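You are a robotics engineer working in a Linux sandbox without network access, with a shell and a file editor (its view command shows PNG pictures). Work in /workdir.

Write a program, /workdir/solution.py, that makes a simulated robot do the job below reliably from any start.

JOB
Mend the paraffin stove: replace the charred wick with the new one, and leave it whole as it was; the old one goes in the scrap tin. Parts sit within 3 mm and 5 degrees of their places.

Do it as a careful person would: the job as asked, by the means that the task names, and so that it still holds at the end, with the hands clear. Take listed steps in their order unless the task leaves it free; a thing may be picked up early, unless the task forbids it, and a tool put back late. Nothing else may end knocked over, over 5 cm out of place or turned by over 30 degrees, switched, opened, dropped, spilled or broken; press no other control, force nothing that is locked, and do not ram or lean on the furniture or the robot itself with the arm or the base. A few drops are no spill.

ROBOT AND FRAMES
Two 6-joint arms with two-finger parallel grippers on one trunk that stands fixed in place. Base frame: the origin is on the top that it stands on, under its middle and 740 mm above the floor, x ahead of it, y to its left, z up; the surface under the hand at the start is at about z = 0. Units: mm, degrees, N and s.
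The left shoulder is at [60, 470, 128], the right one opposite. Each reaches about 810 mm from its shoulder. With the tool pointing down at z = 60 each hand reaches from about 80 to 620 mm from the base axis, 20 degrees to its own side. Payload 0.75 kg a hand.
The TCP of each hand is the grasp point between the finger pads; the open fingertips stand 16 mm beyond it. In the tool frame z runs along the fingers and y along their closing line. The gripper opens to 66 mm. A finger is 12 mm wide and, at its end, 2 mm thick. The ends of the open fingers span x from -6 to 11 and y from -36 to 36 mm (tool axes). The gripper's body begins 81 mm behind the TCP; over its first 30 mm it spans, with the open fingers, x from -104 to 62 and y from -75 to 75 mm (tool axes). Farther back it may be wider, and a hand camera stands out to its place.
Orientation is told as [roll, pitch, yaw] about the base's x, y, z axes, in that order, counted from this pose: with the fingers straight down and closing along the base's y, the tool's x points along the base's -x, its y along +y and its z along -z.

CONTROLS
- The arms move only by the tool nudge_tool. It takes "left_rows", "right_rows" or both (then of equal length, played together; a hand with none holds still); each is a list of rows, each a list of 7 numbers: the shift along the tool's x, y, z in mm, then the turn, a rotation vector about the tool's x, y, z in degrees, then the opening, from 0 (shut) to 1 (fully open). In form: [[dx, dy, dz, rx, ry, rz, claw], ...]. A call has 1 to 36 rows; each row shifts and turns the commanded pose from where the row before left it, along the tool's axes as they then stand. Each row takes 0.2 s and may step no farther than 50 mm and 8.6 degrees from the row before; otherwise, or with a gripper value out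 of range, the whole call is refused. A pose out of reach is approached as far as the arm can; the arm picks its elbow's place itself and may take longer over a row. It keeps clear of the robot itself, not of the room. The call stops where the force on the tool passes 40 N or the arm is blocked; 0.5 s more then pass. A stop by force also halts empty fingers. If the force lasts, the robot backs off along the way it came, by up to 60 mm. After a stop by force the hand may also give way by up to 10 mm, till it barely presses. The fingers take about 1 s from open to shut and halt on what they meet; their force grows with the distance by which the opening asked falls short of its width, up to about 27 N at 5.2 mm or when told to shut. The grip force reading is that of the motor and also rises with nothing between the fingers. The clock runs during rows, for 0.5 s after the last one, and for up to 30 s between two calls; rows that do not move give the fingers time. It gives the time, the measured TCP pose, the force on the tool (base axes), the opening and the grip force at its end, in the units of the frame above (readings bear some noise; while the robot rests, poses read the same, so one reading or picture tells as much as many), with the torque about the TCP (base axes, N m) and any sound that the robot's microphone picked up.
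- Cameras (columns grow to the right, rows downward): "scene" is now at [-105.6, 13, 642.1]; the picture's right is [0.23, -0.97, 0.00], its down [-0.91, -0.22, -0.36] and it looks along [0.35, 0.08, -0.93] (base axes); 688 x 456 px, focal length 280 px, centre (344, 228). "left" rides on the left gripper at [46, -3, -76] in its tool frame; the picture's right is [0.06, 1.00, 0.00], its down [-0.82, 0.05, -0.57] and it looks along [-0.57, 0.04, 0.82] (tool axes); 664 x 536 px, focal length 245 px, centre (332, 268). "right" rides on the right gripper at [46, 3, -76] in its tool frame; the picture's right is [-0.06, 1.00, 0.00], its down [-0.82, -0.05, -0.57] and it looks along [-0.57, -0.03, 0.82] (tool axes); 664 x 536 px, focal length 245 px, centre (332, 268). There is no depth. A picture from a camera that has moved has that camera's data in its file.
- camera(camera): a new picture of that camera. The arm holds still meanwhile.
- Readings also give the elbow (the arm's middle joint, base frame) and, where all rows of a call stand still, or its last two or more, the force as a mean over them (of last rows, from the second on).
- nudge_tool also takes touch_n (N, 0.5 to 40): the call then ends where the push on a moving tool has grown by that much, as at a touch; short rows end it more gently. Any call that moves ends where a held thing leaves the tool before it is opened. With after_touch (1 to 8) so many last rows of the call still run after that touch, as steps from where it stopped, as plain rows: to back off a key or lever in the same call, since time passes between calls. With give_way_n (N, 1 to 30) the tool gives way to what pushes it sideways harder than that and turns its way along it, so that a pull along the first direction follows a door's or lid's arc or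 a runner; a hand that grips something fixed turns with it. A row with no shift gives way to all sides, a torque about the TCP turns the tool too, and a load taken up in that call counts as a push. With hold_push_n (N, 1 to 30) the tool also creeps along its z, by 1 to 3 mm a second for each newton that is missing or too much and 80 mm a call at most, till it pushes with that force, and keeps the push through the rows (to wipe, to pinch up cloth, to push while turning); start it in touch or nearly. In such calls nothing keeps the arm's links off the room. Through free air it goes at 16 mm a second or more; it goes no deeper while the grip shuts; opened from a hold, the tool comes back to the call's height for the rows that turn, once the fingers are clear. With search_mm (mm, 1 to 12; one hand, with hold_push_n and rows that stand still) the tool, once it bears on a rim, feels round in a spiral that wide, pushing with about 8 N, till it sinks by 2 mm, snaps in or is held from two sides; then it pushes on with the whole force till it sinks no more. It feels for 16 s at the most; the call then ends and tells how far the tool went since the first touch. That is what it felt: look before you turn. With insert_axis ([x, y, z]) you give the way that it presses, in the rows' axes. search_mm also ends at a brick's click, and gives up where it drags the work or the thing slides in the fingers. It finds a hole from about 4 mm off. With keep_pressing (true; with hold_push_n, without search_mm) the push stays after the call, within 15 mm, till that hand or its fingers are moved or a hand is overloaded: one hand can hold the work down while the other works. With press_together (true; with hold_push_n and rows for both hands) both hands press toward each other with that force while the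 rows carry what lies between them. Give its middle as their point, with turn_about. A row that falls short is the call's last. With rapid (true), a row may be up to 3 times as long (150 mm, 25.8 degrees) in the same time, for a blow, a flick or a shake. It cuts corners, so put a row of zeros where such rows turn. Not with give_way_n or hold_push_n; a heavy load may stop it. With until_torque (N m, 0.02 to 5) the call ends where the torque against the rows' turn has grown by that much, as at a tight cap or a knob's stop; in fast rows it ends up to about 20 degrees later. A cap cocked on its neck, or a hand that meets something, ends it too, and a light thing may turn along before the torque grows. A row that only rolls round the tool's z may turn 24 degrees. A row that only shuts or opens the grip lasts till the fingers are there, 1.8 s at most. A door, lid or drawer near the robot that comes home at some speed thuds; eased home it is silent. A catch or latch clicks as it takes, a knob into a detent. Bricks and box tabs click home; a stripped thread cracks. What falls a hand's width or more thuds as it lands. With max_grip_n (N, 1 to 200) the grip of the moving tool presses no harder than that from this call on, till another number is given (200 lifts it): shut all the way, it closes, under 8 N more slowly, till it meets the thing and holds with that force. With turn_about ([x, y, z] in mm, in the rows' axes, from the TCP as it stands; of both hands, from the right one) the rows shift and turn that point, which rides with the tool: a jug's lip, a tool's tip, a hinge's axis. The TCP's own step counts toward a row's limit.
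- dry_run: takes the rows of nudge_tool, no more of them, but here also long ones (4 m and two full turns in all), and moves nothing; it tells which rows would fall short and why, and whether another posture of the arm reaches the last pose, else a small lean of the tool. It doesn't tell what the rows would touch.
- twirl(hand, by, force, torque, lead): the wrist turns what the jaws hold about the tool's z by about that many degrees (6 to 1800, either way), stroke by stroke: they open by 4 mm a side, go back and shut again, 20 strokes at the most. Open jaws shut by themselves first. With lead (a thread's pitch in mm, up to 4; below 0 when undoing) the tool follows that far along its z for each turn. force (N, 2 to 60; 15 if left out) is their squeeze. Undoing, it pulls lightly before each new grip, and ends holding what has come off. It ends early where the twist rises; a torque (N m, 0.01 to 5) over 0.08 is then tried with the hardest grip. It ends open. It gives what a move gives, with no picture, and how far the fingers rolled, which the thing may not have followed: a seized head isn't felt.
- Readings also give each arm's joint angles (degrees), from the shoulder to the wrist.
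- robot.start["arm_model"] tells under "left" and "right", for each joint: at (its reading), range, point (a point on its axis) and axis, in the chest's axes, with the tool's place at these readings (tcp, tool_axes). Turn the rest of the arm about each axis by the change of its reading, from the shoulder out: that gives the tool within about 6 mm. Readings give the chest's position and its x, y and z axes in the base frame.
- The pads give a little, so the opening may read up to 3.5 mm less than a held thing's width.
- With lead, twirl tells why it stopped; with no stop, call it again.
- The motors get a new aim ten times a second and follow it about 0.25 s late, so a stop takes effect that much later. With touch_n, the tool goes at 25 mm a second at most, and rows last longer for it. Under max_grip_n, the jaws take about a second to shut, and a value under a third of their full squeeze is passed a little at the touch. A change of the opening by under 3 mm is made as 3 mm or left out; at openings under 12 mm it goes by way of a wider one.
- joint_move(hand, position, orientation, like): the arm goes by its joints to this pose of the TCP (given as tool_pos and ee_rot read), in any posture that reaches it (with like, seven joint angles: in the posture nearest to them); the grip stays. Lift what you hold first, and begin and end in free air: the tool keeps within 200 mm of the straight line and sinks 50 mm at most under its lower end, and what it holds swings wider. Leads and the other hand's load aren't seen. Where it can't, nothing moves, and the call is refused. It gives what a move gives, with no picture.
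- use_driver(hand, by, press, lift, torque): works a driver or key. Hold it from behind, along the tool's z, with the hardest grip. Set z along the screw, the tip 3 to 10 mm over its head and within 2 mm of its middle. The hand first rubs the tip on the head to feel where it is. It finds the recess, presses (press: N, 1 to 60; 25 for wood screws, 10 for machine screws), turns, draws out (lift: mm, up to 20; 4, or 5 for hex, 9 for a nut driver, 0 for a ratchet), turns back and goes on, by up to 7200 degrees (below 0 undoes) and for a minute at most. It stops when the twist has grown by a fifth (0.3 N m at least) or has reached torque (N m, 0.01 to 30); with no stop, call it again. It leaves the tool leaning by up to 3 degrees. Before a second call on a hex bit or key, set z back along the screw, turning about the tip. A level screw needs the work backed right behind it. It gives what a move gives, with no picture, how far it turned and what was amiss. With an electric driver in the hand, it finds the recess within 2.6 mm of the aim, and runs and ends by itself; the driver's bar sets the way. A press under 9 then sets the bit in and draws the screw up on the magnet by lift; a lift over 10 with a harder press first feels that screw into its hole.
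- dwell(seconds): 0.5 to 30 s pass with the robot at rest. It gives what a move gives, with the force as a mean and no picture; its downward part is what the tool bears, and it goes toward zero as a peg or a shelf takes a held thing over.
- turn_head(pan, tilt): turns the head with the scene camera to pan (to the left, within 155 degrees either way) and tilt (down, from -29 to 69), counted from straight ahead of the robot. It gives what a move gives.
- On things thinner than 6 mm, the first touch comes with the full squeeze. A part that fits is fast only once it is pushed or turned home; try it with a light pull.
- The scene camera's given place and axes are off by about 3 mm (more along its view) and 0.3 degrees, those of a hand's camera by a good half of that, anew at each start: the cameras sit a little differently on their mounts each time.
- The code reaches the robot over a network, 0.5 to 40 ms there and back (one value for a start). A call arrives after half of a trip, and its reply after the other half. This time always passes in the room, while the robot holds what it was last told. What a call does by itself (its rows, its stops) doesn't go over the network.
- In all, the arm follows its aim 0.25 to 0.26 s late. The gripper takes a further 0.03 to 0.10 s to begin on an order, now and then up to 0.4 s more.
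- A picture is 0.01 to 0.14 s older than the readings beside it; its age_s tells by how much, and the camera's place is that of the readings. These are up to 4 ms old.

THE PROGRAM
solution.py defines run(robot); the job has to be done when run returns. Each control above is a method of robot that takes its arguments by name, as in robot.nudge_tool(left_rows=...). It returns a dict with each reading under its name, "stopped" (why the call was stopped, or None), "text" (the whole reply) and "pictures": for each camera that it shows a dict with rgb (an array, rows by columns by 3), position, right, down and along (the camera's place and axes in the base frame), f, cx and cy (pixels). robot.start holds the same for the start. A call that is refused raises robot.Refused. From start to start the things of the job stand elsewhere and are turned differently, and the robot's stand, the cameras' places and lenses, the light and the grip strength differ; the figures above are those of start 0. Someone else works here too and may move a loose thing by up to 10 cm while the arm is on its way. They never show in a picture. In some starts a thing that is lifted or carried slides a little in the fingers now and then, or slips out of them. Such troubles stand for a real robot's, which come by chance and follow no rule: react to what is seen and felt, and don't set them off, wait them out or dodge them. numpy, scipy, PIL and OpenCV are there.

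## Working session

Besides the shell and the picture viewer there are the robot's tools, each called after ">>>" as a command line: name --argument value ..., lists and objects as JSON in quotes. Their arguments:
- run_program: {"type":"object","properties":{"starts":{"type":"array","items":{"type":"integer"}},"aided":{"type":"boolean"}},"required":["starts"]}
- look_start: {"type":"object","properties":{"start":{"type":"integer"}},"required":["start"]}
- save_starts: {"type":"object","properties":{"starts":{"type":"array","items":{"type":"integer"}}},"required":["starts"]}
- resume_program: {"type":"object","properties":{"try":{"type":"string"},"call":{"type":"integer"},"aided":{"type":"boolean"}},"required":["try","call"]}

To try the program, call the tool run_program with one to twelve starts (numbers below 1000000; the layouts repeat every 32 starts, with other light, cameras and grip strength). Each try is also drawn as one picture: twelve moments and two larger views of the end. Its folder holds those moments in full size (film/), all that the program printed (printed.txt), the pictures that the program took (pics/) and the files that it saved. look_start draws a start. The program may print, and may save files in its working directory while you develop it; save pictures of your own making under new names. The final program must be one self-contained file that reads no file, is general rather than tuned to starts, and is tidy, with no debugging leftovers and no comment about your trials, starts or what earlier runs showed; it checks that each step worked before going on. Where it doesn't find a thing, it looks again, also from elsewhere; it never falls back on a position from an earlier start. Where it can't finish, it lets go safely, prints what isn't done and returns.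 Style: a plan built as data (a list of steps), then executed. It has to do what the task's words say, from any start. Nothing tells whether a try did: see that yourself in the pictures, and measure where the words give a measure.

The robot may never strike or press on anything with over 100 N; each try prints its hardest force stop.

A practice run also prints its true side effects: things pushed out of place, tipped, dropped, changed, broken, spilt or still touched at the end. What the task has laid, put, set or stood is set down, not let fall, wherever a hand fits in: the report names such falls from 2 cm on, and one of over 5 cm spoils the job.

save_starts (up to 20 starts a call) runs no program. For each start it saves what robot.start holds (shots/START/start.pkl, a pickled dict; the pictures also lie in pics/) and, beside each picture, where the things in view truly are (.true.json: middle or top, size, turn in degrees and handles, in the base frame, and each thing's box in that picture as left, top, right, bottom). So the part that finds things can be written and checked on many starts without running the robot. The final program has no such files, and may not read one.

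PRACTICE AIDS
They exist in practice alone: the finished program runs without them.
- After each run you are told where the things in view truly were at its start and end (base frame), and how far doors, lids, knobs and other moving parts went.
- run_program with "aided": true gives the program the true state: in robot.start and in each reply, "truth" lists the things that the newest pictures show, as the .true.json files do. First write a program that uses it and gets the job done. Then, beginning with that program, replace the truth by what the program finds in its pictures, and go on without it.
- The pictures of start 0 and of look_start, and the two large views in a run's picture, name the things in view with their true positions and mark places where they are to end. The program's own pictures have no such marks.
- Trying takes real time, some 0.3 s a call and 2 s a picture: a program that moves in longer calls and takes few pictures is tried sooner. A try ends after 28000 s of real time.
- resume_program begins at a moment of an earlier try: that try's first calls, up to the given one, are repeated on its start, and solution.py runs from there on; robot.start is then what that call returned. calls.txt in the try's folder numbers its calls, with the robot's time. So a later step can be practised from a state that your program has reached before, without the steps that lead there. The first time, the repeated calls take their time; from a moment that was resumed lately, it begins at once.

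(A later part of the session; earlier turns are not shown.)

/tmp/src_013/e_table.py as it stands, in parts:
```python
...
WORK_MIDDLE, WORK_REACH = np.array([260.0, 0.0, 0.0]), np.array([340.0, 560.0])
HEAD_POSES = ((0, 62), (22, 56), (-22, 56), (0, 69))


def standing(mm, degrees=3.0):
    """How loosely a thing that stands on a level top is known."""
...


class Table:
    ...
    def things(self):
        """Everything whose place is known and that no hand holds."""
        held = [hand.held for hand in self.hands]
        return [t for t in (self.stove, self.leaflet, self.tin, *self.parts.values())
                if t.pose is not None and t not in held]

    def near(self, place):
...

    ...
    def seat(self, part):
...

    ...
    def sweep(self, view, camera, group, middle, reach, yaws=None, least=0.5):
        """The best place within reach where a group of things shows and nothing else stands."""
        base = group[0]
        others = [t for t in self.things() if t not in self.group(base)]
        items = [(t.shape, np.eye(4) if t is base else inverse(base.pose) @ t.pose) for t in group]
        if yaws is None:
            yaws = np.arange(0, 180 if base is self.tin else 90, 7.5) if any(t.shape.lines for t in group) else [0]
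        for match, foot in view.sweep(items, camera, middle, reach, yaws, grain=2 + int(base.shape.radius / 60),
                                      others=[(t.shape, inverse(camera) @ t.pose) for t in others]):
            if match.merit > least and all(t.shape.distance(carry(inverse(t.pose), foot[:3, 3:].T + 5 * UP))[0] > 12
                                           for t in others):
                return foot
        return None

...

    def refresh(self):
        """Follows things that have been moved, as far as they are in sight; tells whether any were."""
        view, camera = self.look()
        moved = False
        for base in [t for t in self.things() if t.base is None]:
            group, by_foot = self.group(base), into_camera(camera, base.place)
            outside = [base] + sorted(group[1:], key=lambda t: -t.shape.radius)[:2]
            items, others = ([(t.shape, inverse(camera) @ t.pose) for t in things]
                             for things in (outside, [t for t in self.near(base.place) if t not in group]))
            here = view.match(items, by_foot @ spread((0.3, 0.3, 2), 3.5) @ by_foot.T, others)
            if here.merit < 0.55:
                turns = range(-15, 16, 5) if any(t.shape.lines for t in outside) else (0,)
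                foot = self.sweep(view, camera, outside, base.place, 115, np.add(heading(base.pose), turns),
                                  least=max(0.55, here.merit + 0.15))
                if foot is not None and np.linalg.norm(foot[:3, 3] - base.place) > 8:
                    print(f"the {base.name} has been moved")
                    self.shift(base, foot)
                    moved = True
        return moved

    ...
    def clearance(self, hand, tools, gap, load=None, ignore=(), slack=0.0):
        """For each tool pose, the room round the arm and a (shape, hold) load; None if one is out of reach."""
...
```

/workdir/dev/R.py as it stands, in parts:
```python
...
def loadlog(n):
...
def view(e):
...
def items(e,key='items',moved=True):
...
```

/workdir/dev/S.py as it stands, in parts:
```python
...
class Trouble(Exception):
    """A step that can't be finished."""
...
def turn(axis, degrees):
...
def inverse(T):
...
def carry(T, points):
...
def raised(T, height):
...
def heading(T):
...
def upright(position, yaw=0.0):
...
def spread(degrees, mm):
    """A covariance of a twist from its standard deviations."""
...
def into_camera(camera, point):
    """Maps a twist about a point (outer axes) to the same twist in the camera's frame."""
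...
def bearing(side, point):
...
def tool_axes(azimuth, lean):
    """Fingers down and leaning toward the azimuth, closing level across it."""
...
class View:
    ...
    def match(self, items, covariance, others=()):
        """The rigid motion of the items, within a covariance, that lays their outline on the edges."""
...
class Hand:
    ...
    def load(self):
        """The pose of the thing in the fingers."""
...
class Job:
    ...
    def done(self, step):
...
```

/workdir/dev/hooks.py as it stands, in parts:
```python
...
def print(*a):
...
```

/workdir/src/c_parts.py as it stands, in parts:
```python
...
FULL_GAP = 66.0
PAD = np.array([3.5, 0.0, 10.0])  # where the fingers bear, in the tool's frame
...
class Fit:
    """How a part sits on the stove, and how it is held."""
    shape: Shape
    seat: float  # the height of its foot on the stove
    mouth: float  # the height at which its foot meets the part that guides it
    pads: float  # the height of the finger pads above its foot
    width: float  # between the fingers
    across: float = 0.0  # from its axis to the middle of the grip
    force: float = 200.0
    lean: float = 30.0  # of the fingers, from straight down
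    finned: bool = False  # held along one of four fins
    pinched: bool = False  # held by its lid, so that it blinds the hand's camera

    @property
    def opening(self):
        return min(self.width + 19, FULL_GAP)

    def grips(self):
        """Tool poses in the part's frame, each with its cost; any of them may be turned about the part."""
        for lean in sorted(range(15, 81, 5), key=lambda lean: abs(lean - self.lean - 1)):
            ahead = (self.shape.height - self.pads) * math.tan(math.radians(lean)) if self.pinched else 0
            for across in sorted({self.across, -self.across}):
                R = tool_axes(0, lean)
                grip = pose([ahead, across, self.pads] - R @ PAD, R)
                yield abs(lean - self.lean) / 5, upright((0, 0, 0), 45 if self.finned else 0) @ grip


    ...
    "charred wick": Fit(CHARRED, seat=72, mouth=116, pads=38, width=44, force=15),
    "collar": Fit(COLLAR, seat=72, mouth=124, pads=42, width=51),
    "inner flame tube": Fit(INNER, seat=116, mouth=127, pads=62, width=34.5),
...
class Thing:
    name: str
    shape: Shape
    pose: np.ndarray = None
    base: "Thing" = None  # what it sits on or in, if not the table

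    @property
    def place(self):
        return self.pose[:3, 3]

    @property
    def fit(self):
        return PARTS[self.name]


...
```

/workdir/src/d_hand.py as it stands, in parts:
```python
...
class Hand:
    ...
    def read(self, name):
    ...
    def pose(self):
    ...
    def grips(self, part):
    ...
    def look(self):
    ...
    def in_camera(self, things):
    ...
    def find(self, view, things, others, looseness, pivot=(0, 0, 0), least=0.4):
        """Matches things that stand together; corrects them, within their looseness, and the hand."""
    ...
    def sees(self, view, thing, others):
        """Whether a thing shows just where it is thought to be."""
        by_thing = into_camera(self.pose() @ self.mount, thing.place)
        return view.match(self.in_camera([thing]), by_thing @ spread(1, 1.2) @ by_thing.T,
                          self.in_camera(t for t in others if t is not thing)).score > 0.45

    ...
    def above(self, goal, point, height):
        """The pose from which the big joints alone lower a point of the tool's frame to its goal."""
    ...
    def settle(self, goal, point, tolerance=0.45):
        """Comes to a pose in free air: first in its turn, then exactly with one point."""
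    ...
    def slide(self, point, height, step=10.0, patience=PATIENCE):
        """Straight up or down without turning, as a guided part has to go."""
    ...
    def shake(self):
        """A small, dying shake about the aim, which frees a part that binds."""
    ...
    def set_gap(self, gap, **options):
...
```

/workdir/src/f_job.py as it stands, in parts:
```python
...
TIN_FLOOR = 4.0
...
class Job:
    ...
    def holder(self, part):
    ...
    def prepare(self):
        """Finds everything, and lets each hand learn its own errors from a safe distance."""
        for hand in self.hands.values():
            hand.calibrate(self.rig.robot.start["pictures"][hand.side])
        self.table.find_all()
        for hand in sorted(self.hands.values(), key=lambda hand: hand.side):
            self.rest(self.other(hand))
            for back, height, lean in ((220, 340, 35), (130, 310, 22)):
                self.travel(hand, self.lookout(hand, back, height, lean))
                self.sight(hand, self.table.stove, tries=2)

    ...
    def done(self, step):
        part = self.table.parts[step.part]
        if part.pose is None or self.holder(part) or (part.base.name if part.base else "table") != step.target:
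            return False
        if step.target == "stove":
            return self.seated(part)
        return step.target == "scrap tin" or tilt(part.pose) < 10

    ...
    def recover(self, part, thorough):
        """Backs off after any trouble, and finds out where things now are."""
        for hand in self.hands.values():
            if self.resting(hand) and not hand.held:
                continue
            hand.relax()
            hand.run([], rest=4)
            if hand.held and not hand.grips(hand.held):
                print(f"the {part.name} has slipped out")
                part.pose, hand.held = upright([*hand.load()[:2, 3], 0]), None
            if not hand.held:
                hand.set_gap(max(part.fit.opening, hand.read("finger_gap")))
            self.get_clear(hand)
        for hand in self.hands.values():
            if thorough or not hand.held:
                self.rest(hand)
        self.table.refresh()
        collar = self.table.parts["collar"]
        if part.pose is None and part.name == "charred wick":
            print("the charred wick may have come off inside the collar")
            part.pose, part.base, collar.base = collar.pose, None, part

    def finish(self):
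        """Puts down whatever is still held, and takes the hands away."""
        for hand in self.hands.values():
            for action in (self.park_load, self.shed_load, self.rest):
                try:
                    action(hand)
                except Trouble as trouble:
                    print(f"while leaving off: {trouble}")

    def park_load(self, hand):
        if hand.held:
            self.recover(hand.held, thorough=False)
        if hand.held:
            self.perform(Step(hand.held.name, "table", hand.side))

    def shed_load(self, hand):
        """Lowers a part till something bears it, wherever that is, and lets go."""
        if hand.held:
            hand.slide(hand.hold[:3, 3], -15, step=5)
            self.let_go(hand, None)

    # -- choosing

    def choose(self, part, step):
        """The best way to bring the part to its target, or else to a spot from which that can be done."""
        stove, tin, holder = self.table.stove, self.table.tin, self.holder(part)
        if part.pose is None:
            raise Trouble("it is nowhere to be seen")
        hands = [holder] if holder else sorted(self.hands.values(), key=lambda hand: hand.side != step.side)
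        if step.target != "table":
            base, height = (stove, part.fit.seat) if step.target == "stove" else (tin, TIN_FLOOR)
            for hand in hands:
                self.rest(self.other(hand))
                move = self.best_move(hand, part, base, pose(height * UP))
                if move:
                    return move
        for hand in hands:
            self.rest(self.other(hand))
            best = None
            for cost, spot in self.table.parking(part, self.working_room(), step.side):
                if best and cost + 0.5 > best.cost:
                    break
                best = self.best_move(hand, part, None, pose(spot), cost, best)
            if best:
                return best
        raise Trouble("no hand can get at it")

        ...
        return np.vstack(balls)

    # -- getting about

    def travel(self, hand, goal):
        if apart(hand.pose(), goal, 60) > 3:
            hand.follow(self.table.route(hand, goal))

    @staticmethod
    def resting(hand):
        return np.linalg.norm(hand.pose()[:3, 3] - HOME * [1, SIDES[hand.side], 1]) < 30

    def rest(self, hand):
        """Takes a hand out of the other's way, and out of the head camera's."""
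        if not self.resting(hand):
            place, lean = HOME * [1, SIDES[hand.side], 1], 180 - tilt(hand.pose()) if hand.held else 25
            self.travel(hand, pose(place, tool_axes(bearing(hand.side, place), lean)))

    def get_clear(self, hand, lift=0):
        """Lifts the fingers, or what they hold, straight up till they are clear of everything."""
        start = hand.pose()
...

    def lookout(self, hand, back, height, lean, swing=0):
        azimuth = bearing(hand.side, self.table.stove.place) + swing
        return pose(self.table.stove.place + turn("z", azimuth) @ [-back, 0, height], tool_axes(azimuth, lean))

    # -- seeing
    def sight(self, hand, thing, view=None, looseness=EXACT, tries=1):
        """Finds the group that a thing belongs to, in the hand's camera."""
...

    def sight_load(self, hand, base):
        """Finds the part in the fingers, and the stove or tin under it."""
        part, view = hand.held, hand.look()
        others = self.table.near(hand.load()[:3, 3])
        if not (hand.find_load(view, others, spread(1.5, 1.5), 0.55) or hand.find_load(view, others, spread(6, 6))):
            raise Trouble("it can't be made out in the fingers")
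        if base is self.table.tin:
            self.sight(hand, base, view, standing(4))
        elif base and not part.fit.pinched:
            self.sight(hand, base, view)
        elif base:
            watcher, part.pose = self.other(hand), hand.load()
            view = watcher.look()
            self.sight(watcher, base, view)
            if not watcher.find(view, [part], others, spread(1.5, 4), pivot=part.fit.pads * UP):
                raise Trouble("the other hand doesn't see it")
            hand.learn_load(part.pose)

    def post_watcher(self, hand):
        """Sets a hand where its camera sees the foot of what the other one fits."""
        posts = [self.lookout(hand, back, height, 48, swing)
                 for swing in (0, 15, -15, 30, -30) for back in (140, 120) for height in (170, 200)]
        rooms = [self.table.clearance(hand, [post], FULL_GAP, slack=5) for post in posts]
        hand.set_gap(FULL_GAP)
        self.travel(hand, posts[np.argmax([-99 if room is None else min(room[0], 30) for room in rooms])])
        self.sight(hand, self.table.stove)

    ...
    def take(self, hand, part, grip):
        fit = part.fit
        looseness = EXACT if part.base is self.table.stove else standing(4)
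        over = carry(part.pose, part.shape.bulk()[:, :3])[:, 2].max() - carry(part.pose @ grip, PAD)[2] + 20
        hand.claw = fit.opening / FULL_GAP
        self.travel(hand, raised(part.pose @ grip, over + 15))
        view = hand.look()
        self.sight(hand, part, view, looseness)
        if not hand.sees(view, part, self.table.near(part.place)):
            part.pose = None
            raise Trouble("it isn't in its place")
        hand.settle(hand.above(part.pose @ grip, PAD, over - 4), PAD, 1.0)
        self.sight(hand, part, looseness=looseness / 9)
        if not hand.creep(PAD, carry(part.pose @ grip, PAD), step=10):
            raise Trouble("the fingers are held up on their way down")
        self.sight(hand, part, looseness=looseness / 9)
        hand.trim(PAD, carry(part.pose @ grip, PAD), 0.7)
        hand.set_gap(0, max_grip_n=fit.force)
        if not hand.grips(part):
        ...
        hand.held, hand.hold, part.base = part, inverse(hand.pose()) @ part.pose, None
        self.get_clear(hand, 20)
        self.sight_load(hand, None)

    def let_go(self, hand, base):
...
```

View /workdir/pics/a.png

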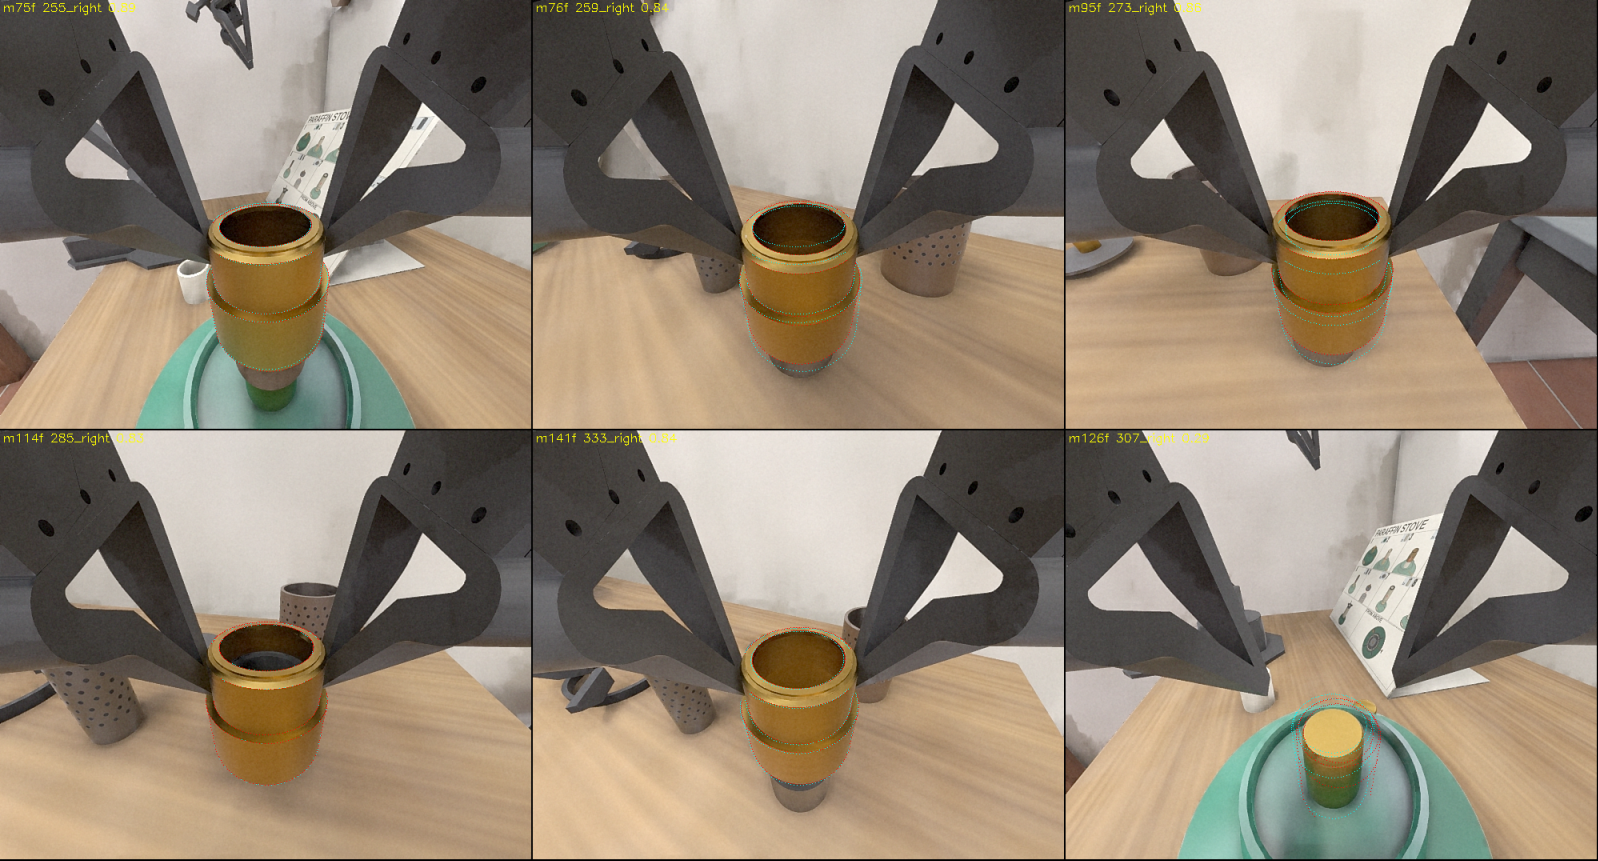

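```bash
cd /workdir/dev && cat > t19.py <<'EOF'
"""after each lift off the stove: is the part underneath seen on its seat?"""
from R import *
import re,os
under={'SUPPORT':'DRUM','SPREADER':'INNER','OUTER':'COLLAR','INNER':'COLLAR','COLLAR':'CHARRED'}
for run in sys.argv[1:]:
    log=loadlog(run); done=set(); out=[]
    for i,e in enumerate(log):
        names=[n for n,T in e['items']]; oth=[n for n,T in e['others']]
        if len(names)==1 and names[0] in under and names[0] not in done and names[0] not in oth and e['pic'][1]!='scene' and i>0 and log[i-1]['pic']!=e['pic'] and 'TANK' in oth and 'TANK' in [n for n,T in log[i-1]['items']]:
            done.add(names[0]); v=view(e); held=items(e); o=items(e,'others',False)
            g=[x for x in o if x[0] is getattr(lib,under[names[0]])]; rest=[x for x in o if x[0] is not g[0][0]]+held
            T=g[0][1]; by=into_camera(inverse(T),np.zeros(3))
            a=v.match(g,by@spread(1,1.2)@by.T,rest); b=v.match(g,by@spread(1,(1.2,1.2,20))@by.T,rest)
            dz=(inverse(T)@b.motion@T)[2,3]
            out.append(f"{names[0][:3]}:{under[names[0]][:3]} m{i} {a.score:.2f}/{a.seen:.2f} free {b.score:.2f} dz {dz:5.1f}")
    print(run,' | '.join(out))
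EOF
python3 t19.py 019_start2 019_start5 019_start30 019_start6 012_start5 012_start0 012_start3 013_start4 013_start30
```

```text
019_start2 SUP:DRU m10 0.79/0.36 free 0.79 dz  -0.3 | SPR:INN m33 0.75/0.37 free 0.78 dz   1.7 | OUT:COL m46 0.73/0.23 free 0.73 dz  -1.0 | INN:COL m60 0.79/0.77 free 0.80 dz   0.4 | COL:CHA m75 0.92/0.24 free 0.92 dz   0.3
019_start5 SUP:DRU m10 0.89/0.36 free 0.89 dz   0.1 | SPR:INN m33 0.83/0.32 free 0.84 dz   0.8 | OUT:COL m46 0.84/0.32 free 0.88 dz   1.3 | INN:COL m60 0.88/0.74 free 0.88 dz  -0.1 | COL:CHA m75 0.92/0.29 free 0.93 dz   0.9
019_start30 SUP:DRU m10 0.86/0.33 free 0.86 dz  -0.0 | SPR:INN m33 0.71/0.37 free 0.73 dz   0.6 | OUT:COL m46 0.72/0.27 free 0.73 dz  -0.9 | INN:COL m60 0.85/0.72 free 0.85 dz   0.5 | COL:CHA m75 0.89/0.25 free 0.89 dz  -0.2
019_start6 SUP:DRU m10 0.85/0.35 free 0.85 dz   0.0 | SPR:INN m33 0.85/0.29 free 0.85 dz   1.0 | OUT:COL m46 0.75/0.24 free 0.78 dz  -1.7 | INN:COL m60 0.86/0.73 free 0.86 dz  -0.5 | COL:CHA m75 0.45/0.31 free 0.69 dz  -4.8
012_start5 SUP:DRU m9 0.92/0.38 free 0.92 dz   0.2 | SPR:INN m30 0.78/0.29 free 0.84 dz   2.7 | OUT:COL m42 0.80/0.25 free 0.79 dz   0.5 | INN:COL m55 0.87/0.71 free 0.87 dz  -0.1 | COL:CHA m69 0.48/0.14 free 0.46 dz   8.6
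012_start0 SUP:DRU m9 0.86/0.35 free 0.86 dz  -0.1 | SPR:INN m74 0.78/0.26 free 0.77 dz  -0.5 | OUT:COL m86 0.79/0.29 free 0.81 dz   1.5 | INN:COL m99 0.84/0.75 free 0.85 dz   0.3 | COL:CHA m113 0.85/0.27 free 0.85 dz  -0.6
012_start3 SUP:DRU m9 0.87/0.33 free 0.87 dz  -0.3 | SPR:INN m41 0.79/0.35 free 0.82 dz   1.9 | OUT:COL m53 0.80/0.25 free 0.79 dz   1.4 | INN:COL m66 0.84/0.74 free 0.85 dz   0.1 | COL:CHA m80 0.88/0.25 free 0.88 dz  -0.4
013_start4 SUP:DRU m9 0.90/0.37 free 0.90 dz  -0.1 | SPR:INN m41 0.84/0.32 free 0.84 dz   0.2 | OUT:COL m53 0.84/0.28 free 0.84 dz   0.2 | INN:COL m66 0.90/0.74 free 0.90 dz   0.1 | COL:CHA m80 0.87/0.34 free 0.87 dz   0.4
013_start30 SUP:DRU m9 0.84/0.35 free 0.84 dz  -0.2 | SPR:INN m41 0.80/0.34 free 0.81 dz   0.8 | OUT:COL m53 0.75/0.26 free 0.76 dz   1.6 | INN:COL m76 0.85/0.73 free 0.85 dz   0.7 | COL:CHA m90 0.88/0.26 free 0.88 dz   0.1
```

```bash
cd /workdir/dev && python3 - <<'EOF'
import pickle,numpy as np
for s,(a,b) in ((6,(213,221)),(5,(212,220)),(2,(216,225)),(30,(227,235))):
    C=pickle.load(open(f'../runs/019_start{s}/calls.pkl','rb'))
    print(s)
    for c in C:
        if a<=c['n']<=b:
            r=c['r']; print('  ',c['n'],np.round(r['right_tool_pos'],1),np.round(r['right_ee_rot'],1),np.round(r['right_contact_force']),np.round(r['right_torque'],2),r['right_finger_gap'],r['right_gripper_force'])
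EOF
```

```text
6
   213 [163.8 102.6 125.7] [ -2.  -32.6  78.8] [ -2. -12.  -1.] [ 0.29 -0.08  0.02] 65.9 0.0
   214 [164.3 103.  125.9] [ -2.1 -32.7  79. ] [ -1. -10.   1.] [ 0.29 -0.18  0.01] 49.9 29.0
   215 [164.8 102.8 135.3] [ -2.2 -32.8  79.1] [-0.  3. -8.] [ 0.3  -0.12  0.02] 49.9 28.8
   216 [164.5 102.3 145.2] [ -2.3 -32.9  79.1] [ 0.  2. -6.] [ 0.3  -0.11  0.04] 49.9 28.6
   217 [164.7 102.7 155.1] [ -2.3 -32.9  79.1] [ 1.  2. -7.] [ 0.29 -0.11  0.01] 49.9 29.0
   218 [164.5 102.1 164. ] [ -2.2 -32.7  78.6] [ 0.  2. -8.] [ 0.34 -0.05  0.04] 49.9 28.5
   219 [164.5 103.1 174.7] [ -2.2 -32.6  78.8] [-0.  2. -8.] [ 0.29 -0.13  0.01] 49.9 28.9
   220 [164.6 102.4 184.3] [ -2.2 -32.5  78.7] [ 0.  2. -6.] [ 0.28 -0.04  0.03] 49.9 28.4
   221 [164.6 103.7 192.6] [ -2.2 -32.7  78.7] [-0.  0. -7.] [ 0.27 -0.12 -0.02] 49.9 29.0
5
   213 [176.7  90.9 121.2] [  0.5 -28.3  73.9] [ -1. -10.   0.] [0.31 0.   0.01] 49.9 29.1
   214 [176.1  90.1 127.1] [  0.6 -27.5  73.9] [ 1.  2. -6.] [ 0.29 -0.07  0.02] 49.9 28.8
   215 [176.5  89.7 135.8] [  0.6 -27.5  73.9] [ 0.  3. -7.] [ 0.3  -0.1  -0.01] 49.9 28.3
   216 [176.3  90.2 146.1] [  0.6 -27.5  73.9] [ 1.  3. -7.] [ 0.26 -0.09  0.02] 49.9 29.1
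   217 [176.5  90.7 156. ] [  0.6 -27.5  73.8] [ 1.  4. -6.] [ 0.26 -0.08  0.01] 49.9 29.2
   218 [176.7  91.1 165.2] [  0.6 -27.4  73.8] [ 0.  3. -6.] [ 0.23 -0.08 -0.01] 49.9 28.5
   219 [176.9  92.2 175.6] [  0.6 -27.5  73.8] [ 1.  6. -6.] [ 0.28 -0.09 -0.01] 49.9 29.2
   220 [176.9  92.1 186.2] [  0.6 -27.6  73.7] [ 1.  2. -5.] [ 0.27 -0.09  0.01] 49.9 29.2
2
   216 [171.2  99.  123.9] [ -5.3 -29.4  80.7] [ 0.  8. -5.] [ 0.3  -0.07  0.04] 65.9 0.0
   217 [171.7  98.4 126.1] [ -5.2 -29.9  80.4] [ 2. 14.  0.] [-0.25  0.09 -0.02] 49.9 33.2
   218 [172.   97.6 132.3] [ -5.3 -29.3  80.4] [ 0.  2. -6.] [ 0.28 -0.1   0.02] 49.9 32.8
   219 [172.1  98.  142.3] [ -5.3 -29.2  80.4] [ 1.  3. -7.] [ 0.26 -0.09  0.  ] 49.9 33.0
   220 [172.   96.9 152.9] [ -5.3 -29.3  80.3] [ 0.  2. -6.] [ 0.27 -0.09  0.02] 49.9 32.1
   221 [172.3  98.8 162.7] [ -5.2 -29.5  80.1] [ 0.  2. -6.] [0.28 0.01 0.07] 49.9 32.6
   222 [172.7  98.  172.1] [ -5.3 -29.5  79.9] [ 1.  4. -7.] [ 0.25 -0.05  0.  ] 49.9 33.1
   223 [172.9  97.2 182.5] [ -5.3 -29.5  79.9] [-0.  4. -6.] [ 0.26 -0.15  0.03] 49.9 32.9
   224 [173.1  98.7 190.2] [ -5.1 -29.2  79.9] [ -3. -14.  -5.] [ 0.26 -0.12  0.01] 49.9 33.2
   225 [173.1  98.3 190.8] [ -5.1 -29.   79.8] [ -2. -13.  -5.] [ 0.26 -0.13  0.02] 49.9 32.5
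30
   227 [170.4  96.5 125.9] [ -0.3 -30.5  74.9] [ 2. 13. -2.] [ 0.   -0.08  0.  ] 65.9 0.0
   228 [171.1  95.9 126.1] [ -0.3 -30.6  74.9] [1. 7. 0.] [0.35 0.01 0.04] 49.8 33.0
   229 [171.5  95.7 133.5] [ -0.4 -30.   74.8] [ 1.  3. -6.] [ 0.26 -0.03  0.03] 49.8 32.4
   230 [171.5  95.4 143.9] [ -0.5 -30.   74.9] [-0.  3. -7.] [ 0.24 -0.11  0.03] 49.8 32.9
   231 [171.6  95.7 154. ] [ -0.5 -30.   74.9] [ 0.  3. -7.] [ 0.25 -0.13  0.04] 49.8 33.0
   232 [171.4  96.2 163.2] [ -0.5 -30.   75. ] [-0.  2. -6.] [ 0.24 -0.14  0.02] 49.8 33.1
   233 [171.5  95.8 173.2] [ -0.5 -30.   75. ] [ 1.  4. -6.] [ 0.27 -0.11  0.  ] 49.8 33.4
   234 [171.4  95.1 183.8] [ -0.5 -30.   74.9] [ 1.  5. -7.] [ 0.2  -0.13  0.01] 49.8 32.8
   235 [171.6  96.5 190.7] [ -0.4 -30.   74.8] [ -2. -13.  -4.] [ 0.25 -0.09  0.  ] 49.8 33.3
```

```bash
cd /workdir && cp -r src /tmp/src_019 && python3 - <<'EOF'
import re
def sub(f,a,b,n=1):
    s=open(f).read(); assert s.count(a)>=1,(f,a); assert n is None or s.count(a)==n,(f,a,s.count(a)); open(f,'w').write(s.replace(a,b))
c,d,e,f=('src/'+x for x in ('c_parts.py','d_hand.py','e_table.py','f_job.py'))
sub(c,'''    pinched: bool = False  # held by its lid, so that it blinds the hand's camera
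''','''    pinched: bool = False  # held by its lid, so that it blinds the hand's camera
    drags: str = None  # the part inside it that may come off with it
''')
sub(c,'pads=42, width=51),','pads=42, width=51, drags="charred wick"),')
sub(c,'''    base: "Thing" = None  # what it sits on or in, if not the table
''','''    base: "Thing" = None  # what it sits on or in, if not the table
    lost: bool = False  # then its pose is the last one known
''')
sub(d,'''self.in_camera(t for t in others if t is not thing)).score > 0.45''','''self.in_camera(t for t in others if t is not thing)).score > 0.58''')
sub(e,'''                if t.pose is not None and t not in held]''','''                if t.pose is not None and not t.lost and t not in held]''')
sub(e,'''    def refresh(self):
        """Follows things that have been moved, as far as they are in sight; tells whether any were."""
        view, camera = self.look()
        moved = False
        for base in [t for t in self.things() if t.base is None]:
            group, by_foot = self.group(base), into_camera(camera, base.place)
            outside = [base] + sorted(group[1:], key=lambda t: -t.shape.radius)[:2]
            items, others = ([(t.shape, inverse(camera) @ t.pose) for t in things]
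                             for things in (outside, [t for t in self.near(base.place) if t not in group]))
            here = view.match(items, by_foot @ spread((0.3, 0.3, 2), 3.5) @ by_foot.T, others)
            if here.merit < 0.55:
                turns = range(-15, 16, 5) if any(t.shape.lines for t in outside) else (0,)
                foot = self.sweep(view, camera, outside, base.place, 115, np.add(heading(base.pose), turns),
                                  least=max(0.55, here.merit + 0.15))
''','''    def showing(self, view, camera, things):
        """How well some things show where they are thought to be."""
        by_foot = into_camera(camera, things[0].place)
        items, others = ([(t.shape, inverse(camera) @ t.pose) for t in some]
                         for some in (things, [t for t in self.near(things[0].place) if t not in things]))
        return view.match(items, by_foot @ spread((0.3, 0.3, 2), 3.5) @ by_foot.T, others).merit

    def search(self, part, view, camera, all_over):
        """Looks for a lost part where it was, round about there, and then all over the table."""
        part.lost = self.showing(view, camera, [part]) < 0.55
        for middle, reach in [(part.place, MOVED_BY), (WORK_MIDDLE, WORK_REACH)][:1 + all_over]:
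            foot = self.sweep(view, camera, [part], middle, reach, least=0.55) if part.lost else None
            if foot is not None:
                part.pose, part.base, part.lost = foot, None, False
        return not part.lost

    def refresh(self):
        """Follows things that have been moved, as far as they are in sight; tells whether any were."""
        view, camera = self.look()
        moved = False
        for base in [t for t in self.things() if t.base is None]:
            outside = [base] + sorted(self.group(base)[1:], key=lambda t: -t.shape.radius)[:2]
            merit = self.showing(view, camera, outside)
            if merit < 0.55:
                turns = range(-15, 16, 5) if any(t.shape.lines for t in outside) else (0,)
                foot = self.sweep(view, camera, outside, base.place, MOVED_BY, np.add(heading(base.pose), turns),
                                  least=max(0.55, merit + 0.15))
''')
sub(e,'''HEAD_POSES = ((0, 62), (22, 56), (-22, 56), (0, 69))
''','''HEAD_POSES = ((0, 62), (22, 56), (-22, 56), (0, 69))
MOVED_BY = 115.0  # how far from its place a thing is looked for first
''')
sub(e,'''        others = [t for t in self.things() if t not in self.group(base)]
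        items''','''        others = [t for t in self.things() if t is not base and t.base is not base]
        items''')
sub(f,'''        if part.pose is None or self.holder(part) or''','''        if part.lost or self.holder(part) or''')
sub(f,'''            if hand.held and not hand.grips(hand.held):
                print(f"the {part.name} has slipped out")
                part.pose, hand.held = upright([*hand.load()[:2, 3], 0]), None
            if not hand.held:
                hand.set_gap(max(part.fit.opening, hand.read("finger_gap")))
            self.get_clear(hand)
''','''            if hand.held and not hand.grips(hand.held):
                self.follow_fall(hand)
            if not hand.held:
                hand.set_gap(max(part.fit.opening, hand.read("finger_gap")))
            self.get_clear(hand)
''')
sub(f,'''        self.table.refresh()
        collar = self.table.parts["collar"]
        if part.pose is None and part.name == "charred wick":
            print("the charred wick may have come off inside the collar")
            part.pose, part.base, collar.base = collar.pose, None, part
''','''        self.table.refresh()
        if part.lost:
            self.search(part)

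    def follow_fall(self, hand):
        """Finds a part that has slipped out of the fingers, on whatever lies under them."""
        part, table, load = hand.held, self.table, hand.load()
        print(f"the {part.name} has slipped out")
        hand.held, part.pose = None, upright([*load[:2, 3], 0], heading(load))
        if np.linalg.norm(part.place - table.stove.place) < 20:
            part.base, part.pose = table.stove, upright(table.seat(part)[:3, 3], heading(load))
        elif np.linalg.norm(part.place - table.tin.place) < 40:
            part.base, part.pose = table.tin, raised(part.pose, TIN_FLOOR)
        hand.set_gap(part.fit.opening)
        looseness = spread(4, (3, 3, 8)) if part.base is table.stove else standing(8, 10)
        part.lost = not hand.find(hand.look(), [part], table.near(part.place), looseness, least=0.55)

    def search(self, part):
        """Looks for a lost part with the head, with each hand from above, and in what came off before it."""
        table = self.table
        if any(table.search(part, *table.look(head), all_over=True) for head in HEAD_POSES):
            return
        for hand in self.hands.values():
            post = self.lookout(hand, part.place * [1, 1, 0], 110, 290, 15)
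            room = table.clearance(hand, [post], FULL_GAP)
            if room is not None and room[0] > 15:
                self.travel(hand, post)
                found = table.search(part, hand.look(), hand.pose() @ hand.mount, all_over=False)
                self.rest(hand)
                if found:
                    return
        for cover in table.parts.values():
            if cover.fit.drags == part.name and cover.base is None:
                print(f"the {part.name} may have come off inside the {cover.name}")
                part.pose, part.base, part.lost, cover.base = cover.pose, None, False, part
                return
        raise Trouble("it is nowhere to be seen")
''')
sub(f,'''        if part.pose is None:
            raise Trouble("it is nowhere to be seen")
        hands''','''        hands''')
sub(f,'''self.lookout(hand, back, height, lean))
                self.sight''','''self.lookout(hand, self.table.stove.place, back, height, lean))
                self.sight''')
sub(f,'''    def lookout(self, hand, back, height, lean, swing=0):
        azimuth = bearing(hand.side, self.table.stove.place) + swing
        return pose(self.table.stove.place + turn("z", azimuth) @ [-back, 0, height], tool_axes(azimuth, lean))
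''','''    @staticmethod
    def lookout(hand, place, back, height, lean, aside=0):
        azimuth = bearing(hand.side, place) + aside
        return pose(place + turn("z", azimuth) @ [-back, 0, height], tool_axes(azimuth, lean))
''')
sub(f,'''        posts = [self.lookout(hand, back, height, 48, swing)
                 for swing in (0, 15, -15, 30, -30)''','''        posts = [self.lookout(hand, self.table.stove.place, back, height, 48, aside)
                 for aside in (0, 15, -15, 30, -30)''')
sub(f,'''    def sight_load(self, hand, base):
''','''    def sight_part(self, hand, part, looseness):
        """Finds a part that is to be taken, with what it sits on."""
        view, others = hand.look(), self.table.near(part.place)
        if part.base:
            self.sight(hand, part, view, looseness)
        found = part.base or hand.find(view, self.table.group(part), others, looseness)
        if not (found and hand.sees(view, part, others)):
            part.lost = True
            raise Trouble("it isn't in its place")

    def sight_load(self, hand, base):
''')
sub(f,'''        view = hand.look()
        self.sight(hand, part, view, looseness)
        if not hand.sees(view, part, self.table.near(part.place)):
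            part.pose = None
            raise Trouble("it isn't in its place")
        hand.settle(hand.above(part.pose @ grip, PAD, over - 4), PAD, 1.0)
        self.sight(hand, part, looseness=looseness / 9)
''','''        self.sight_part(hand, part, looseness)
        hand.settle(hand.above(part.pose @ grip, PAD, over - 4), PAD, 1.0)
        self.sight_part(hand, part, looseness / 9)
''')
sub(f,'''        self.get_clear(hand, 20)
        self.sight_load(hand, None)
''','''        self.lift(hand)

    def lift(self, hand):
        """Lifts a part clear; if it drags another one along, it pushes that back and tries again."""
        part, height = hand.held, carry(hand.pose(), PAD)[2]
        inside = [t for t in self.table.near(part.place) if t.name == part.fit.drags and t.base is not self.table.tin
                  and np.linalg.norm(t.place - part.place) < 10]
        for tries_left in (3, 2, 1, 0):
            self.get_clear(hand, 20)
            self.sight_load(hand, None)
            if not tries_left or all(hand.sees(hand.look(), t, [part, *self.table.near(t.place)]) for t in inside):
                return
            print(f"the {part.fit.drags} comes along with the {part.name}")
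            hand.slide(PAD, height + 1, step=6)
            hand.shake()
''')
EOF
sed -i 's/ and t.base is not self.table.tin$//' src/f_job.py && sed -n '/def lift/,/def let_go/p' src/f_job.py; bash dev/mk.sh dev/x0.py
```

```text
    def lift(self, hand):
        """Lifts a part clear; if it drags another one along, it pushes that back and tries again."""
        part, height = hand.held, carry(hand.pose(), PAD)[2]
        inside = [t for t in self.table.near(part.place) if t.name == part.fit.drags
                  and np.linalg.norm(t.place - part.place) < 10]
        for tries_left in (3, 2, 1, 0):
            self.get_clear(hand, 20)
            self.sight_load(hand, None)
            if not tries_left or all(hand.sees(hand.look(), t, [part, *self.table.near(t.place)]) for t in inside):
                return
            print(f"the {part.fit.drags} comes along with the {part.name}")
            hand.slide(PAD, height + 1, step=6)
            hand.shake()

    def let_go(self, hand, base):
```

>>> run_program --starts '[7,8,9,10,11,12,13,14,15,16,17,18]' --aided true

```text
start 7: the program ran to its end; ended at 910 s after 701 calls; force stops 0; side effects: none; picture: runs/020_start7/film.png
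truly, at the start (base frame, mm): new wick middle [200.0, 203.0, 26.0], turned 82.0 degrees; flame spreader middle [170.0, 0.0, 204.0], turned -90.0 degrees; stove drum middle [170.0, 0.0, 158.0], turned -90.0 degrees; pan support middle [170.0, 0.0, 249.0], turned -90.0 degrees; stove scrap top [83.0, -262.0, 4.0], turned -52.0 degrees; leaflet middle [455.0, 323.0, 133.0], turned -74.0 degrees; scrap tin middle [83.0, -262.0, 15.0], turned -52.0 degrees
truly, at the end (base frame, mm): flame spreader middle [170.0, 0.0, 204.0], turned -90.0 degrees; stove drum middle [171.0, -1.0, 158.0], turned -89.0 degrees; pan support middle [171.0, -1.0, 249.0], turned -91.0 degrees; charred wick middle [85.0, -260.0, 30.0], turned -22.0 degrees; stove scrap top [83.0, -262.0, 4.0], turned -52.0 degrees; leaflet middle [455.0, 323.0, 133.0], turned -74.0 degrees; scrap tin middle [83.0, -262.0, 15.0], turned -52.0 degrees
118 the pan support has been moved
118 flame spreader: its spot has to be chosen anew

start 8: the program ran to its end; ended at 828 s after 625 calls; force stops 0; side effects: none; picture: runs/020_start8/film.png
truly, at the start (base frame, mm): new wick middle [13.0, 307.0, 26.0], turned 23.0 degrees; flame spreader middle [170.0, 50.0, 204.0], turned -90.0 degrees; stove drum middle [170.0, 50.0, 158.0], turned -90.0 degrees; pan support middle [170.0, 50.0, 249.0], turned -90.0 degrees; stove scrap top [42.0, -258.0, 4.0], turned -77.0 degrees; leaflet middle [457.0, 367.0, 133.0], turned -108.0 degrees; paraffin stove middle [170.0, 41.0, 58.0], turned -90.0 degrees
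truly, at the end (base frame, mm): flame spreader middle [172.0, 47.0, 204.0], turned -90.0 degrees; stove drum middle [171.0, 47.0, 158.0], turned -92.0 degrees; pan support middle [171.0, 46.0, 249.0], turned -89.0 degrees; charred wick middle [42.0, -258.0, 30.0], turned -121.0 degrees; stove scrap top [42.0, -257.0, 4.0], turned -77.0 degrees; leaflet middle [457.0, 367.0, 133.0], turned -108.0 degrees; scrap tin middle [42.0, -257.0, 15.0], turned -77.0 degrees
281 new wick: it isn't in its place

start 9: the program ran to its end; ended at 916 s after 716 calls; force stops 0; side effects: none; picture: runs/020_start9/film.png
truly, at the start (base frame, mm): new wick middle [205.0, 190.0, 26.0], turned 94.0 degrees; flame spreader middle [170.0, 50.0, 204.0], turned -90.0 degrees; stove drum middle [170.0, 50.0, 158.0], turned -90.0 degrees; pan support middle [170.0, 50.0, 249.0], turned -90.0 degrees; stove scrap top [60.0, -248.0, 4.0], turned -126.0 degrees; leaflet middle [459.0, 354.0, 133.0], turned -76.0 degrees
truly, at the end (base frame, mm): flame spreader middle [172.0, 48.0, 204.0], turned -90.0 degrees; stove drum middle [170.0, 48.0, 158.0], turned -89.0 degrees; pan support middle [170.0, 48.0, 249.0], turned -91.0 degrees; charred wick middle [60.0, -247.0, 30.0], turned -127.0 degrees; stove scrap top [60.0, -248.0, 4.0], turned -126.0 degrees; leaflet middle [459.0, 354.0, 133.0], turned -76.0 degrees; scrap tin middle [60.0, -248.0, 15.0], turned -126.0 degrees

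start 10: the program ran to its end; ended at 880 s after 686 calls; force stops 0; side effects: none; picture: runs/020_start10/film.png
truly, at the start (base frame, mm): new wick middle [39.0, 288.0, 26.0], turned -133.0 degrees; flame spreader middle [170.0, 100.0, 204.0], turned -90.0 degrees; stove drum middle [170.0, 100.0, 158.0], turned -90.0 degrees; pan support middle [170.0, 100.0, 249.0], turned -90.0 degrees; stove scrap top [76.0, -143.0, 4.0], turned -50.0 degrees; leaflet middle [426.0, 427.0, 133.0], turned -99.0 degrees; paraffin stove middle [170.0, 91.0, 58.0], turned -90.0 degrees
truly, at the end (base frame, mm): flame spreader middle [170.0, 99.0, 204.0], turned -90.0 degrees; stove drum middle [171.0, 100.0, 158.0], turned -90.0 degrees; pan support middle [170.0, 100.0, 249.0], turned -91.0 degrees; charred wick middle [72.0, -139.0, 30.0], turned -50.0 degrees; stove scrap top [76.0, -142.0, 4.0], turned -50.0 degrees; leaflet middle [426.0, 427.0, 133.0], turned -99.0 degrees

start 11: the program ran to its end; ended at 1006 s after 725 calls; force stops 0; side effects: none; picture: runs/020_start11/film.png
truly, at the start (base frame, mm): new wick middle [117.0, 145.0, 26.0], turned 74.0 degrees; flame spreader middle [170.0, 0.0, 204.0], turned -90.0 degrees; stove drum middle [170.0, 0.0, 158.0], turned -90.0 degrees; pan support middle [170.0, 0.0, 249.0], turned -90.0 degrees; stove scrap top [102.0, -240.0, 4.0], turned -109.0 degrees; leaflet middle [468.0, 336.0, 133.0], turned -76.0 degrees; scrap tin middle [102.0, -240.0, 15.0], turned -109.0 degrees
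truly, at the end (base frame, mm): flame spreader middle [171.0, -5.0, 204.0], turned -93.0 degrees; stove drum middle [172.0, -5.0, 158.0], turned -87.0 degrees; pan support middle [171.0, -4.0, 249.0], turned -90.0 degrees; charred wick middle [104.0, -235.0, 30.0], turned -49.0 degrees; leaflet middle [468.0, 336.0, 133.0], turned -76.0 degrees; scrap tin middle [103.0, -238.0, 15.0], turned -109.0 degrees
220 the charred wick comes along with the collar
242 the charred wick comes along with the collar
264 the charred wick comes along with the collar
307 charred wick: it isn't in its place
325 the charred wick may have come off inside the collar

start 12: the program ran to its end; ended at 949 s after 717 calls; force stops 0; side effects: none; picture: runs/020_start12/film.png
truly, at the start (base frame, mm): new wick middle [9.0, 218.0, 26.0], turned 179.0 degrees; flame spreader middle [170.0, 100.0, 204.0], turned -90.0 degrees; stove drum middle [170.0, 100.0, 158.0], turned -90.0 degrees; pan support middle [170.0, 100.0, 249.0], turned -90.0 degrees; stove scrap top [60.0, -169.0, 4.0], turned -100.0 degrees; leaflet middle [465.0, 444.0, 133.0], turned -80.0 degrees; paraffin stove middle [170.0, 91.0, 58.0], turned -90.0 degrees
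truly, at the end (base frame, mm): flame spreader middle [170.0, 98.0, 204.0], turned -90.0 degrees; stove drum middle [170.0, 99.0, 158.0], turned -104.0 degrees; pan support middle [170.0, 100.0, 249.0], turned -90.0 degrees; charred wick middle [58.0, -165.0, 30.0], turned -100.0 degrees; stove scrap top [60.0, -168.0, 4.0], turned -100.0 degrees; leaflet middle [465.0, 444.0, 133.0], turned -80.0 degrees
73    !! call 73 stopped: stopped in row 3 (left hand): the held thing left the tool; the commanded pose is now the measured one
73 drum: the left hand was stopped: stopped in row 3 (left hand): the held thing left the tool; the commanded pose is now the measured one
75 the drum has slipped out

start 13: the program ran to its end; ended at 870 s after 656 calls; force stops 0; side effects: none; picture: runs/020_start13/film.png
truly, at the start (base frame, mm): new wick middle [38.0, 152.0, 26.0], turned -84.0 degrees; flame spreader middle [170.0, 0.0, 204.0], turned -90.0 degrees; stove drum middle [170.0, 0.0, 158.0], turned -90.0 degrees; pan support middle [170.0, 0.0, 249.0], turned -90.0 degrees; stove scrap top [9.0, -265.0, 4.0], turned -92.0 degrees; leaflet middle [419.0, 382.0, 133.0], turned -85.0 degrees
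truly, at the end (base frame, mm): flame spreader middle [170.0, -1.0, 204.0], turned -90.0 degrees; stove drum middle [170.0, -1.0, 158.0], turned -85.0 degrees; pan support middle [171.0, -1.0, 249.0], turned -91.0 degrees; charred wick middle [8.0, -263.0, 30.0], turned -2.0 degrees; stove scrap top [8.0, -261.0, 4.0], turned -92.0 degrees; leaflet middle [419.0, 382.0, 133.0], turned -85.0 degrees; scrap tin middle [8.0, -261.0, 15.0], turned -92.0 degrees
224 the charred wick comes along with the collar

start 14: the program ran to its end; ended at 885 s after 670 calls; force stops 0; side effects: none; picture: runs/020_start14/film.png
truly, at the start (base frame, mm): new wick middle [183.0, 285.0, 26.0], turned -157.0 degrees; flame spreader middle [170.0, 100.0, 204.0], turned -90.0 degrees; stove drum middle [170.0, 100.0, 158.0], turned -90.0 degrees; pan support middle [170.0, 100.0, 249.0], turned -90.0 degrees; stove scrap top [142.0, -279.0, 4.0], turned -117.0 degrees; leaflet middle [406.0, 478.0, 133.0], turned -74.0 degrees; scrap tin middle [142.0, -279.0, 15.0], turned -117.0 degrees; paraffin stove middle [170.0, 91.0, 58.0], turned -90.0 degrees
truly, at the end (base frame, mm): flame spreader middle [171.0, 96.0, 204.0], turned -90.0 degrees; stove drum middle [172.0, 96.0, 158.0], turned -93.0 degrees; pan support middle [171.0, 96.0, 249.0], turned -90.0 degrees; charred wick middle [144.0, -275.0, 30.0], turned -45.0 degrees; stove scrap top [142.0, -277.0, 4.0], turned -117.0 degrees; leaflet middle [406.0, 478.0, 133.0], turned -74.0 degrees; scrap tin middle [142.0, -277.0, 15.0], turned -117.0 degrees

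start 15: the program ran to its end; ended at 859 s after 614 calls; force stops 0; side effects: none; picture: runs/020_start15/film.png
truly, at the start (base frame, mm): new wick middle [51.0, 279.0, 26.0], turned -122.0 degrees; flame spreader middle [170.0, 100.0, 204.0], turned -90.0 degrees; stove drum middle [170.0, 100.0, 158.0], turned -90.0 degrees; pan support middle [170.0, 100.0, 249.0], turned -90.0 degrees; stove scrap top [83.0, -172.0, 4.0], turned -105.0 degrees; leaflet middle [452.0, 393.0, 133.0], turned -81.0 degrees; paraffin stove middle [170.0, 91.0, 58.0], turned -90.0 degrees
truly, at the end (base frame, mm): flame spreader middle [170.0, 98.0, 204.0], turned -89.0 degrees; stove drum middle [170.0, 96.0, 158.0], turned -90.0 degrees; pan support middle [171.0, 96.0, 249.0], turned -90.0 degrees; charred wick middle [82.0, -172.0, 30.0], turned -106.0 degrees; stove scrap top [83.0, -171.0, 4.0], turned -105.0 degrees; leaflet middle [452.0, 393.0, 133.0], turned -81.0 degrees

start 16: the program ran to its end; ended at 942 s after 681 calls; force stops 0; side effects: none; picture: runs/020_start16/film.png
truly, at the start (base frame, mm): new wick middle [35.0, 267.0, 26.0], turned -151.0 degrees; flame spreader middle [170.0, 100.0, 204.0], turned -90.0 degrees; stove drum middle [170.0, 100.0, 158.0], turned -90.0 degrees; pan support middle [170.0, 100.0, 249.0], turned -90.0 degrees; stove scrap top [57.0, -238.0, 4.0], turned -63.0 degrees; leaflet middle [385.0, 458.0, 133.0], turned -107.0 degrees; paraffin stove middle [170.0, 91.0, 58.0], turned -90.0 degrees
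truly, at the end (base frame, mm): flame spreader middle [171.0, 100.0, 204.0], turned -90.0 degrees; stove drum middle [171.0, 101.0, 158.0], turned -88.0 degrees; pan support middle [170.0, 102.0, 249.0], turned -91.0 degrees; charred wick middle [57.0, -237.0, 30.0], turned -34.0 degrees; stove scrap top [57.0, -237.0, 4.0], turned -63.0 degrees; leaflet middle [385.0, 458.0, 133.0], turned -107.0 degrees; scrap tin middle [57.0, -237.0, 15.0], turned -63.0 degrees

start 17: the program ran to its end; ended at 814 s after 600 calls; force stops 0; side effects: none; picture: runs/020_start17/film.png
truly, at the start (base frame, mm): new wick middle [21.0, 210.0, 26.0], turned -65.0 degrees; flame spreader middle [170.0, 0.0, 204.0], turned -90.0 degrees; stove drum middle [170.0, 0.0, 158.0], turned -90.0 degrees; pan support middle [170.0, 0.0, 249.0], turned -90.0 degrees; stove scrap top [74.0, -277.0, 4.0], turned -106.0 degrees; leaflet middle [478.0, 199.0, 133.0], turned -92.0 degrees; scrap tin middle [74.0, -277.0, 15.0], turned -106.0 degrees
truly, at the end (base frame, mm): flame spreader middle [170.0, 0.0, 204.0], turned -89.0 degrees; stove drum middle [171.0, 0.0, 158.0], turned -89.0 degrees; pan support middle [170.0, -1.0, 249.0], turned -90.0 degrees; charred wick middle [75.0, -278.0, 30.0], turned -151.0 degrees; stove scrap top [74.0, -277.0, 4.0], turned -106.0 degrees; leaflet middle [478.0, 199.0, 133.0], turned -92.0 degrees; scrap tin middle [74.0, -277.0, 15.0], turned -106.0 degrees
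181 the outer flame tube has been moved
181 inner flame tube: its spot has to be chosen anew

start 18: the program ran to its end; ended at 1032 s after 764 calls; force stops 0; side effects: none; picture: runs/020_start18/film.png
truly, at the start (base frame, mm): new wick middle [9.0, 291.0, 26.0], turned -138.0 degrees; flame spreader middle [170.0, 100.0, 204.0], turned -90.0 degrees; stove drum middle [170.0, 100.0, 158.0], turned -90.0 degrees; pan support middle [170.0, 100.0, 249.0], turned -90.0 degrees; stove scrap top [117.0, -297.0, 4.0], turned -104.0 degrees; leaflet middle [394.0, 464.0, 133.0], turned -88.0 degrees; scrap tin middle [117.0, -297.0, 15.0], turned -104.0 degrees; paraffin stove middle [170.0, 91.0, 58.0], turned -90.0 degrees
truly, at the end (base frame, mm): flame spreader middle [170.0, 97.0, 204.0], turned -90.0 degrees; stove drum middle [172.0, 98.0, 158.0], turned -93.0 degrees; pan support middle [172.0, 99.0, 249.0], turned -91.0 degrees; charred wick middle [116.0, -299.0, 30.0], turned -164.0 degrees; stove scrap top [117.0, -297.0, 4.0], turned -104.0 degrees; leaflet middle [394.0, 464.0, 133.0], turned -88.0 degrees; scrap tin middle [117.0, -297.0, 15.0], turned -104.0 degrees
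235 the charred wick comes along with the collar
471 outer flame tube: it isn't in its place
```

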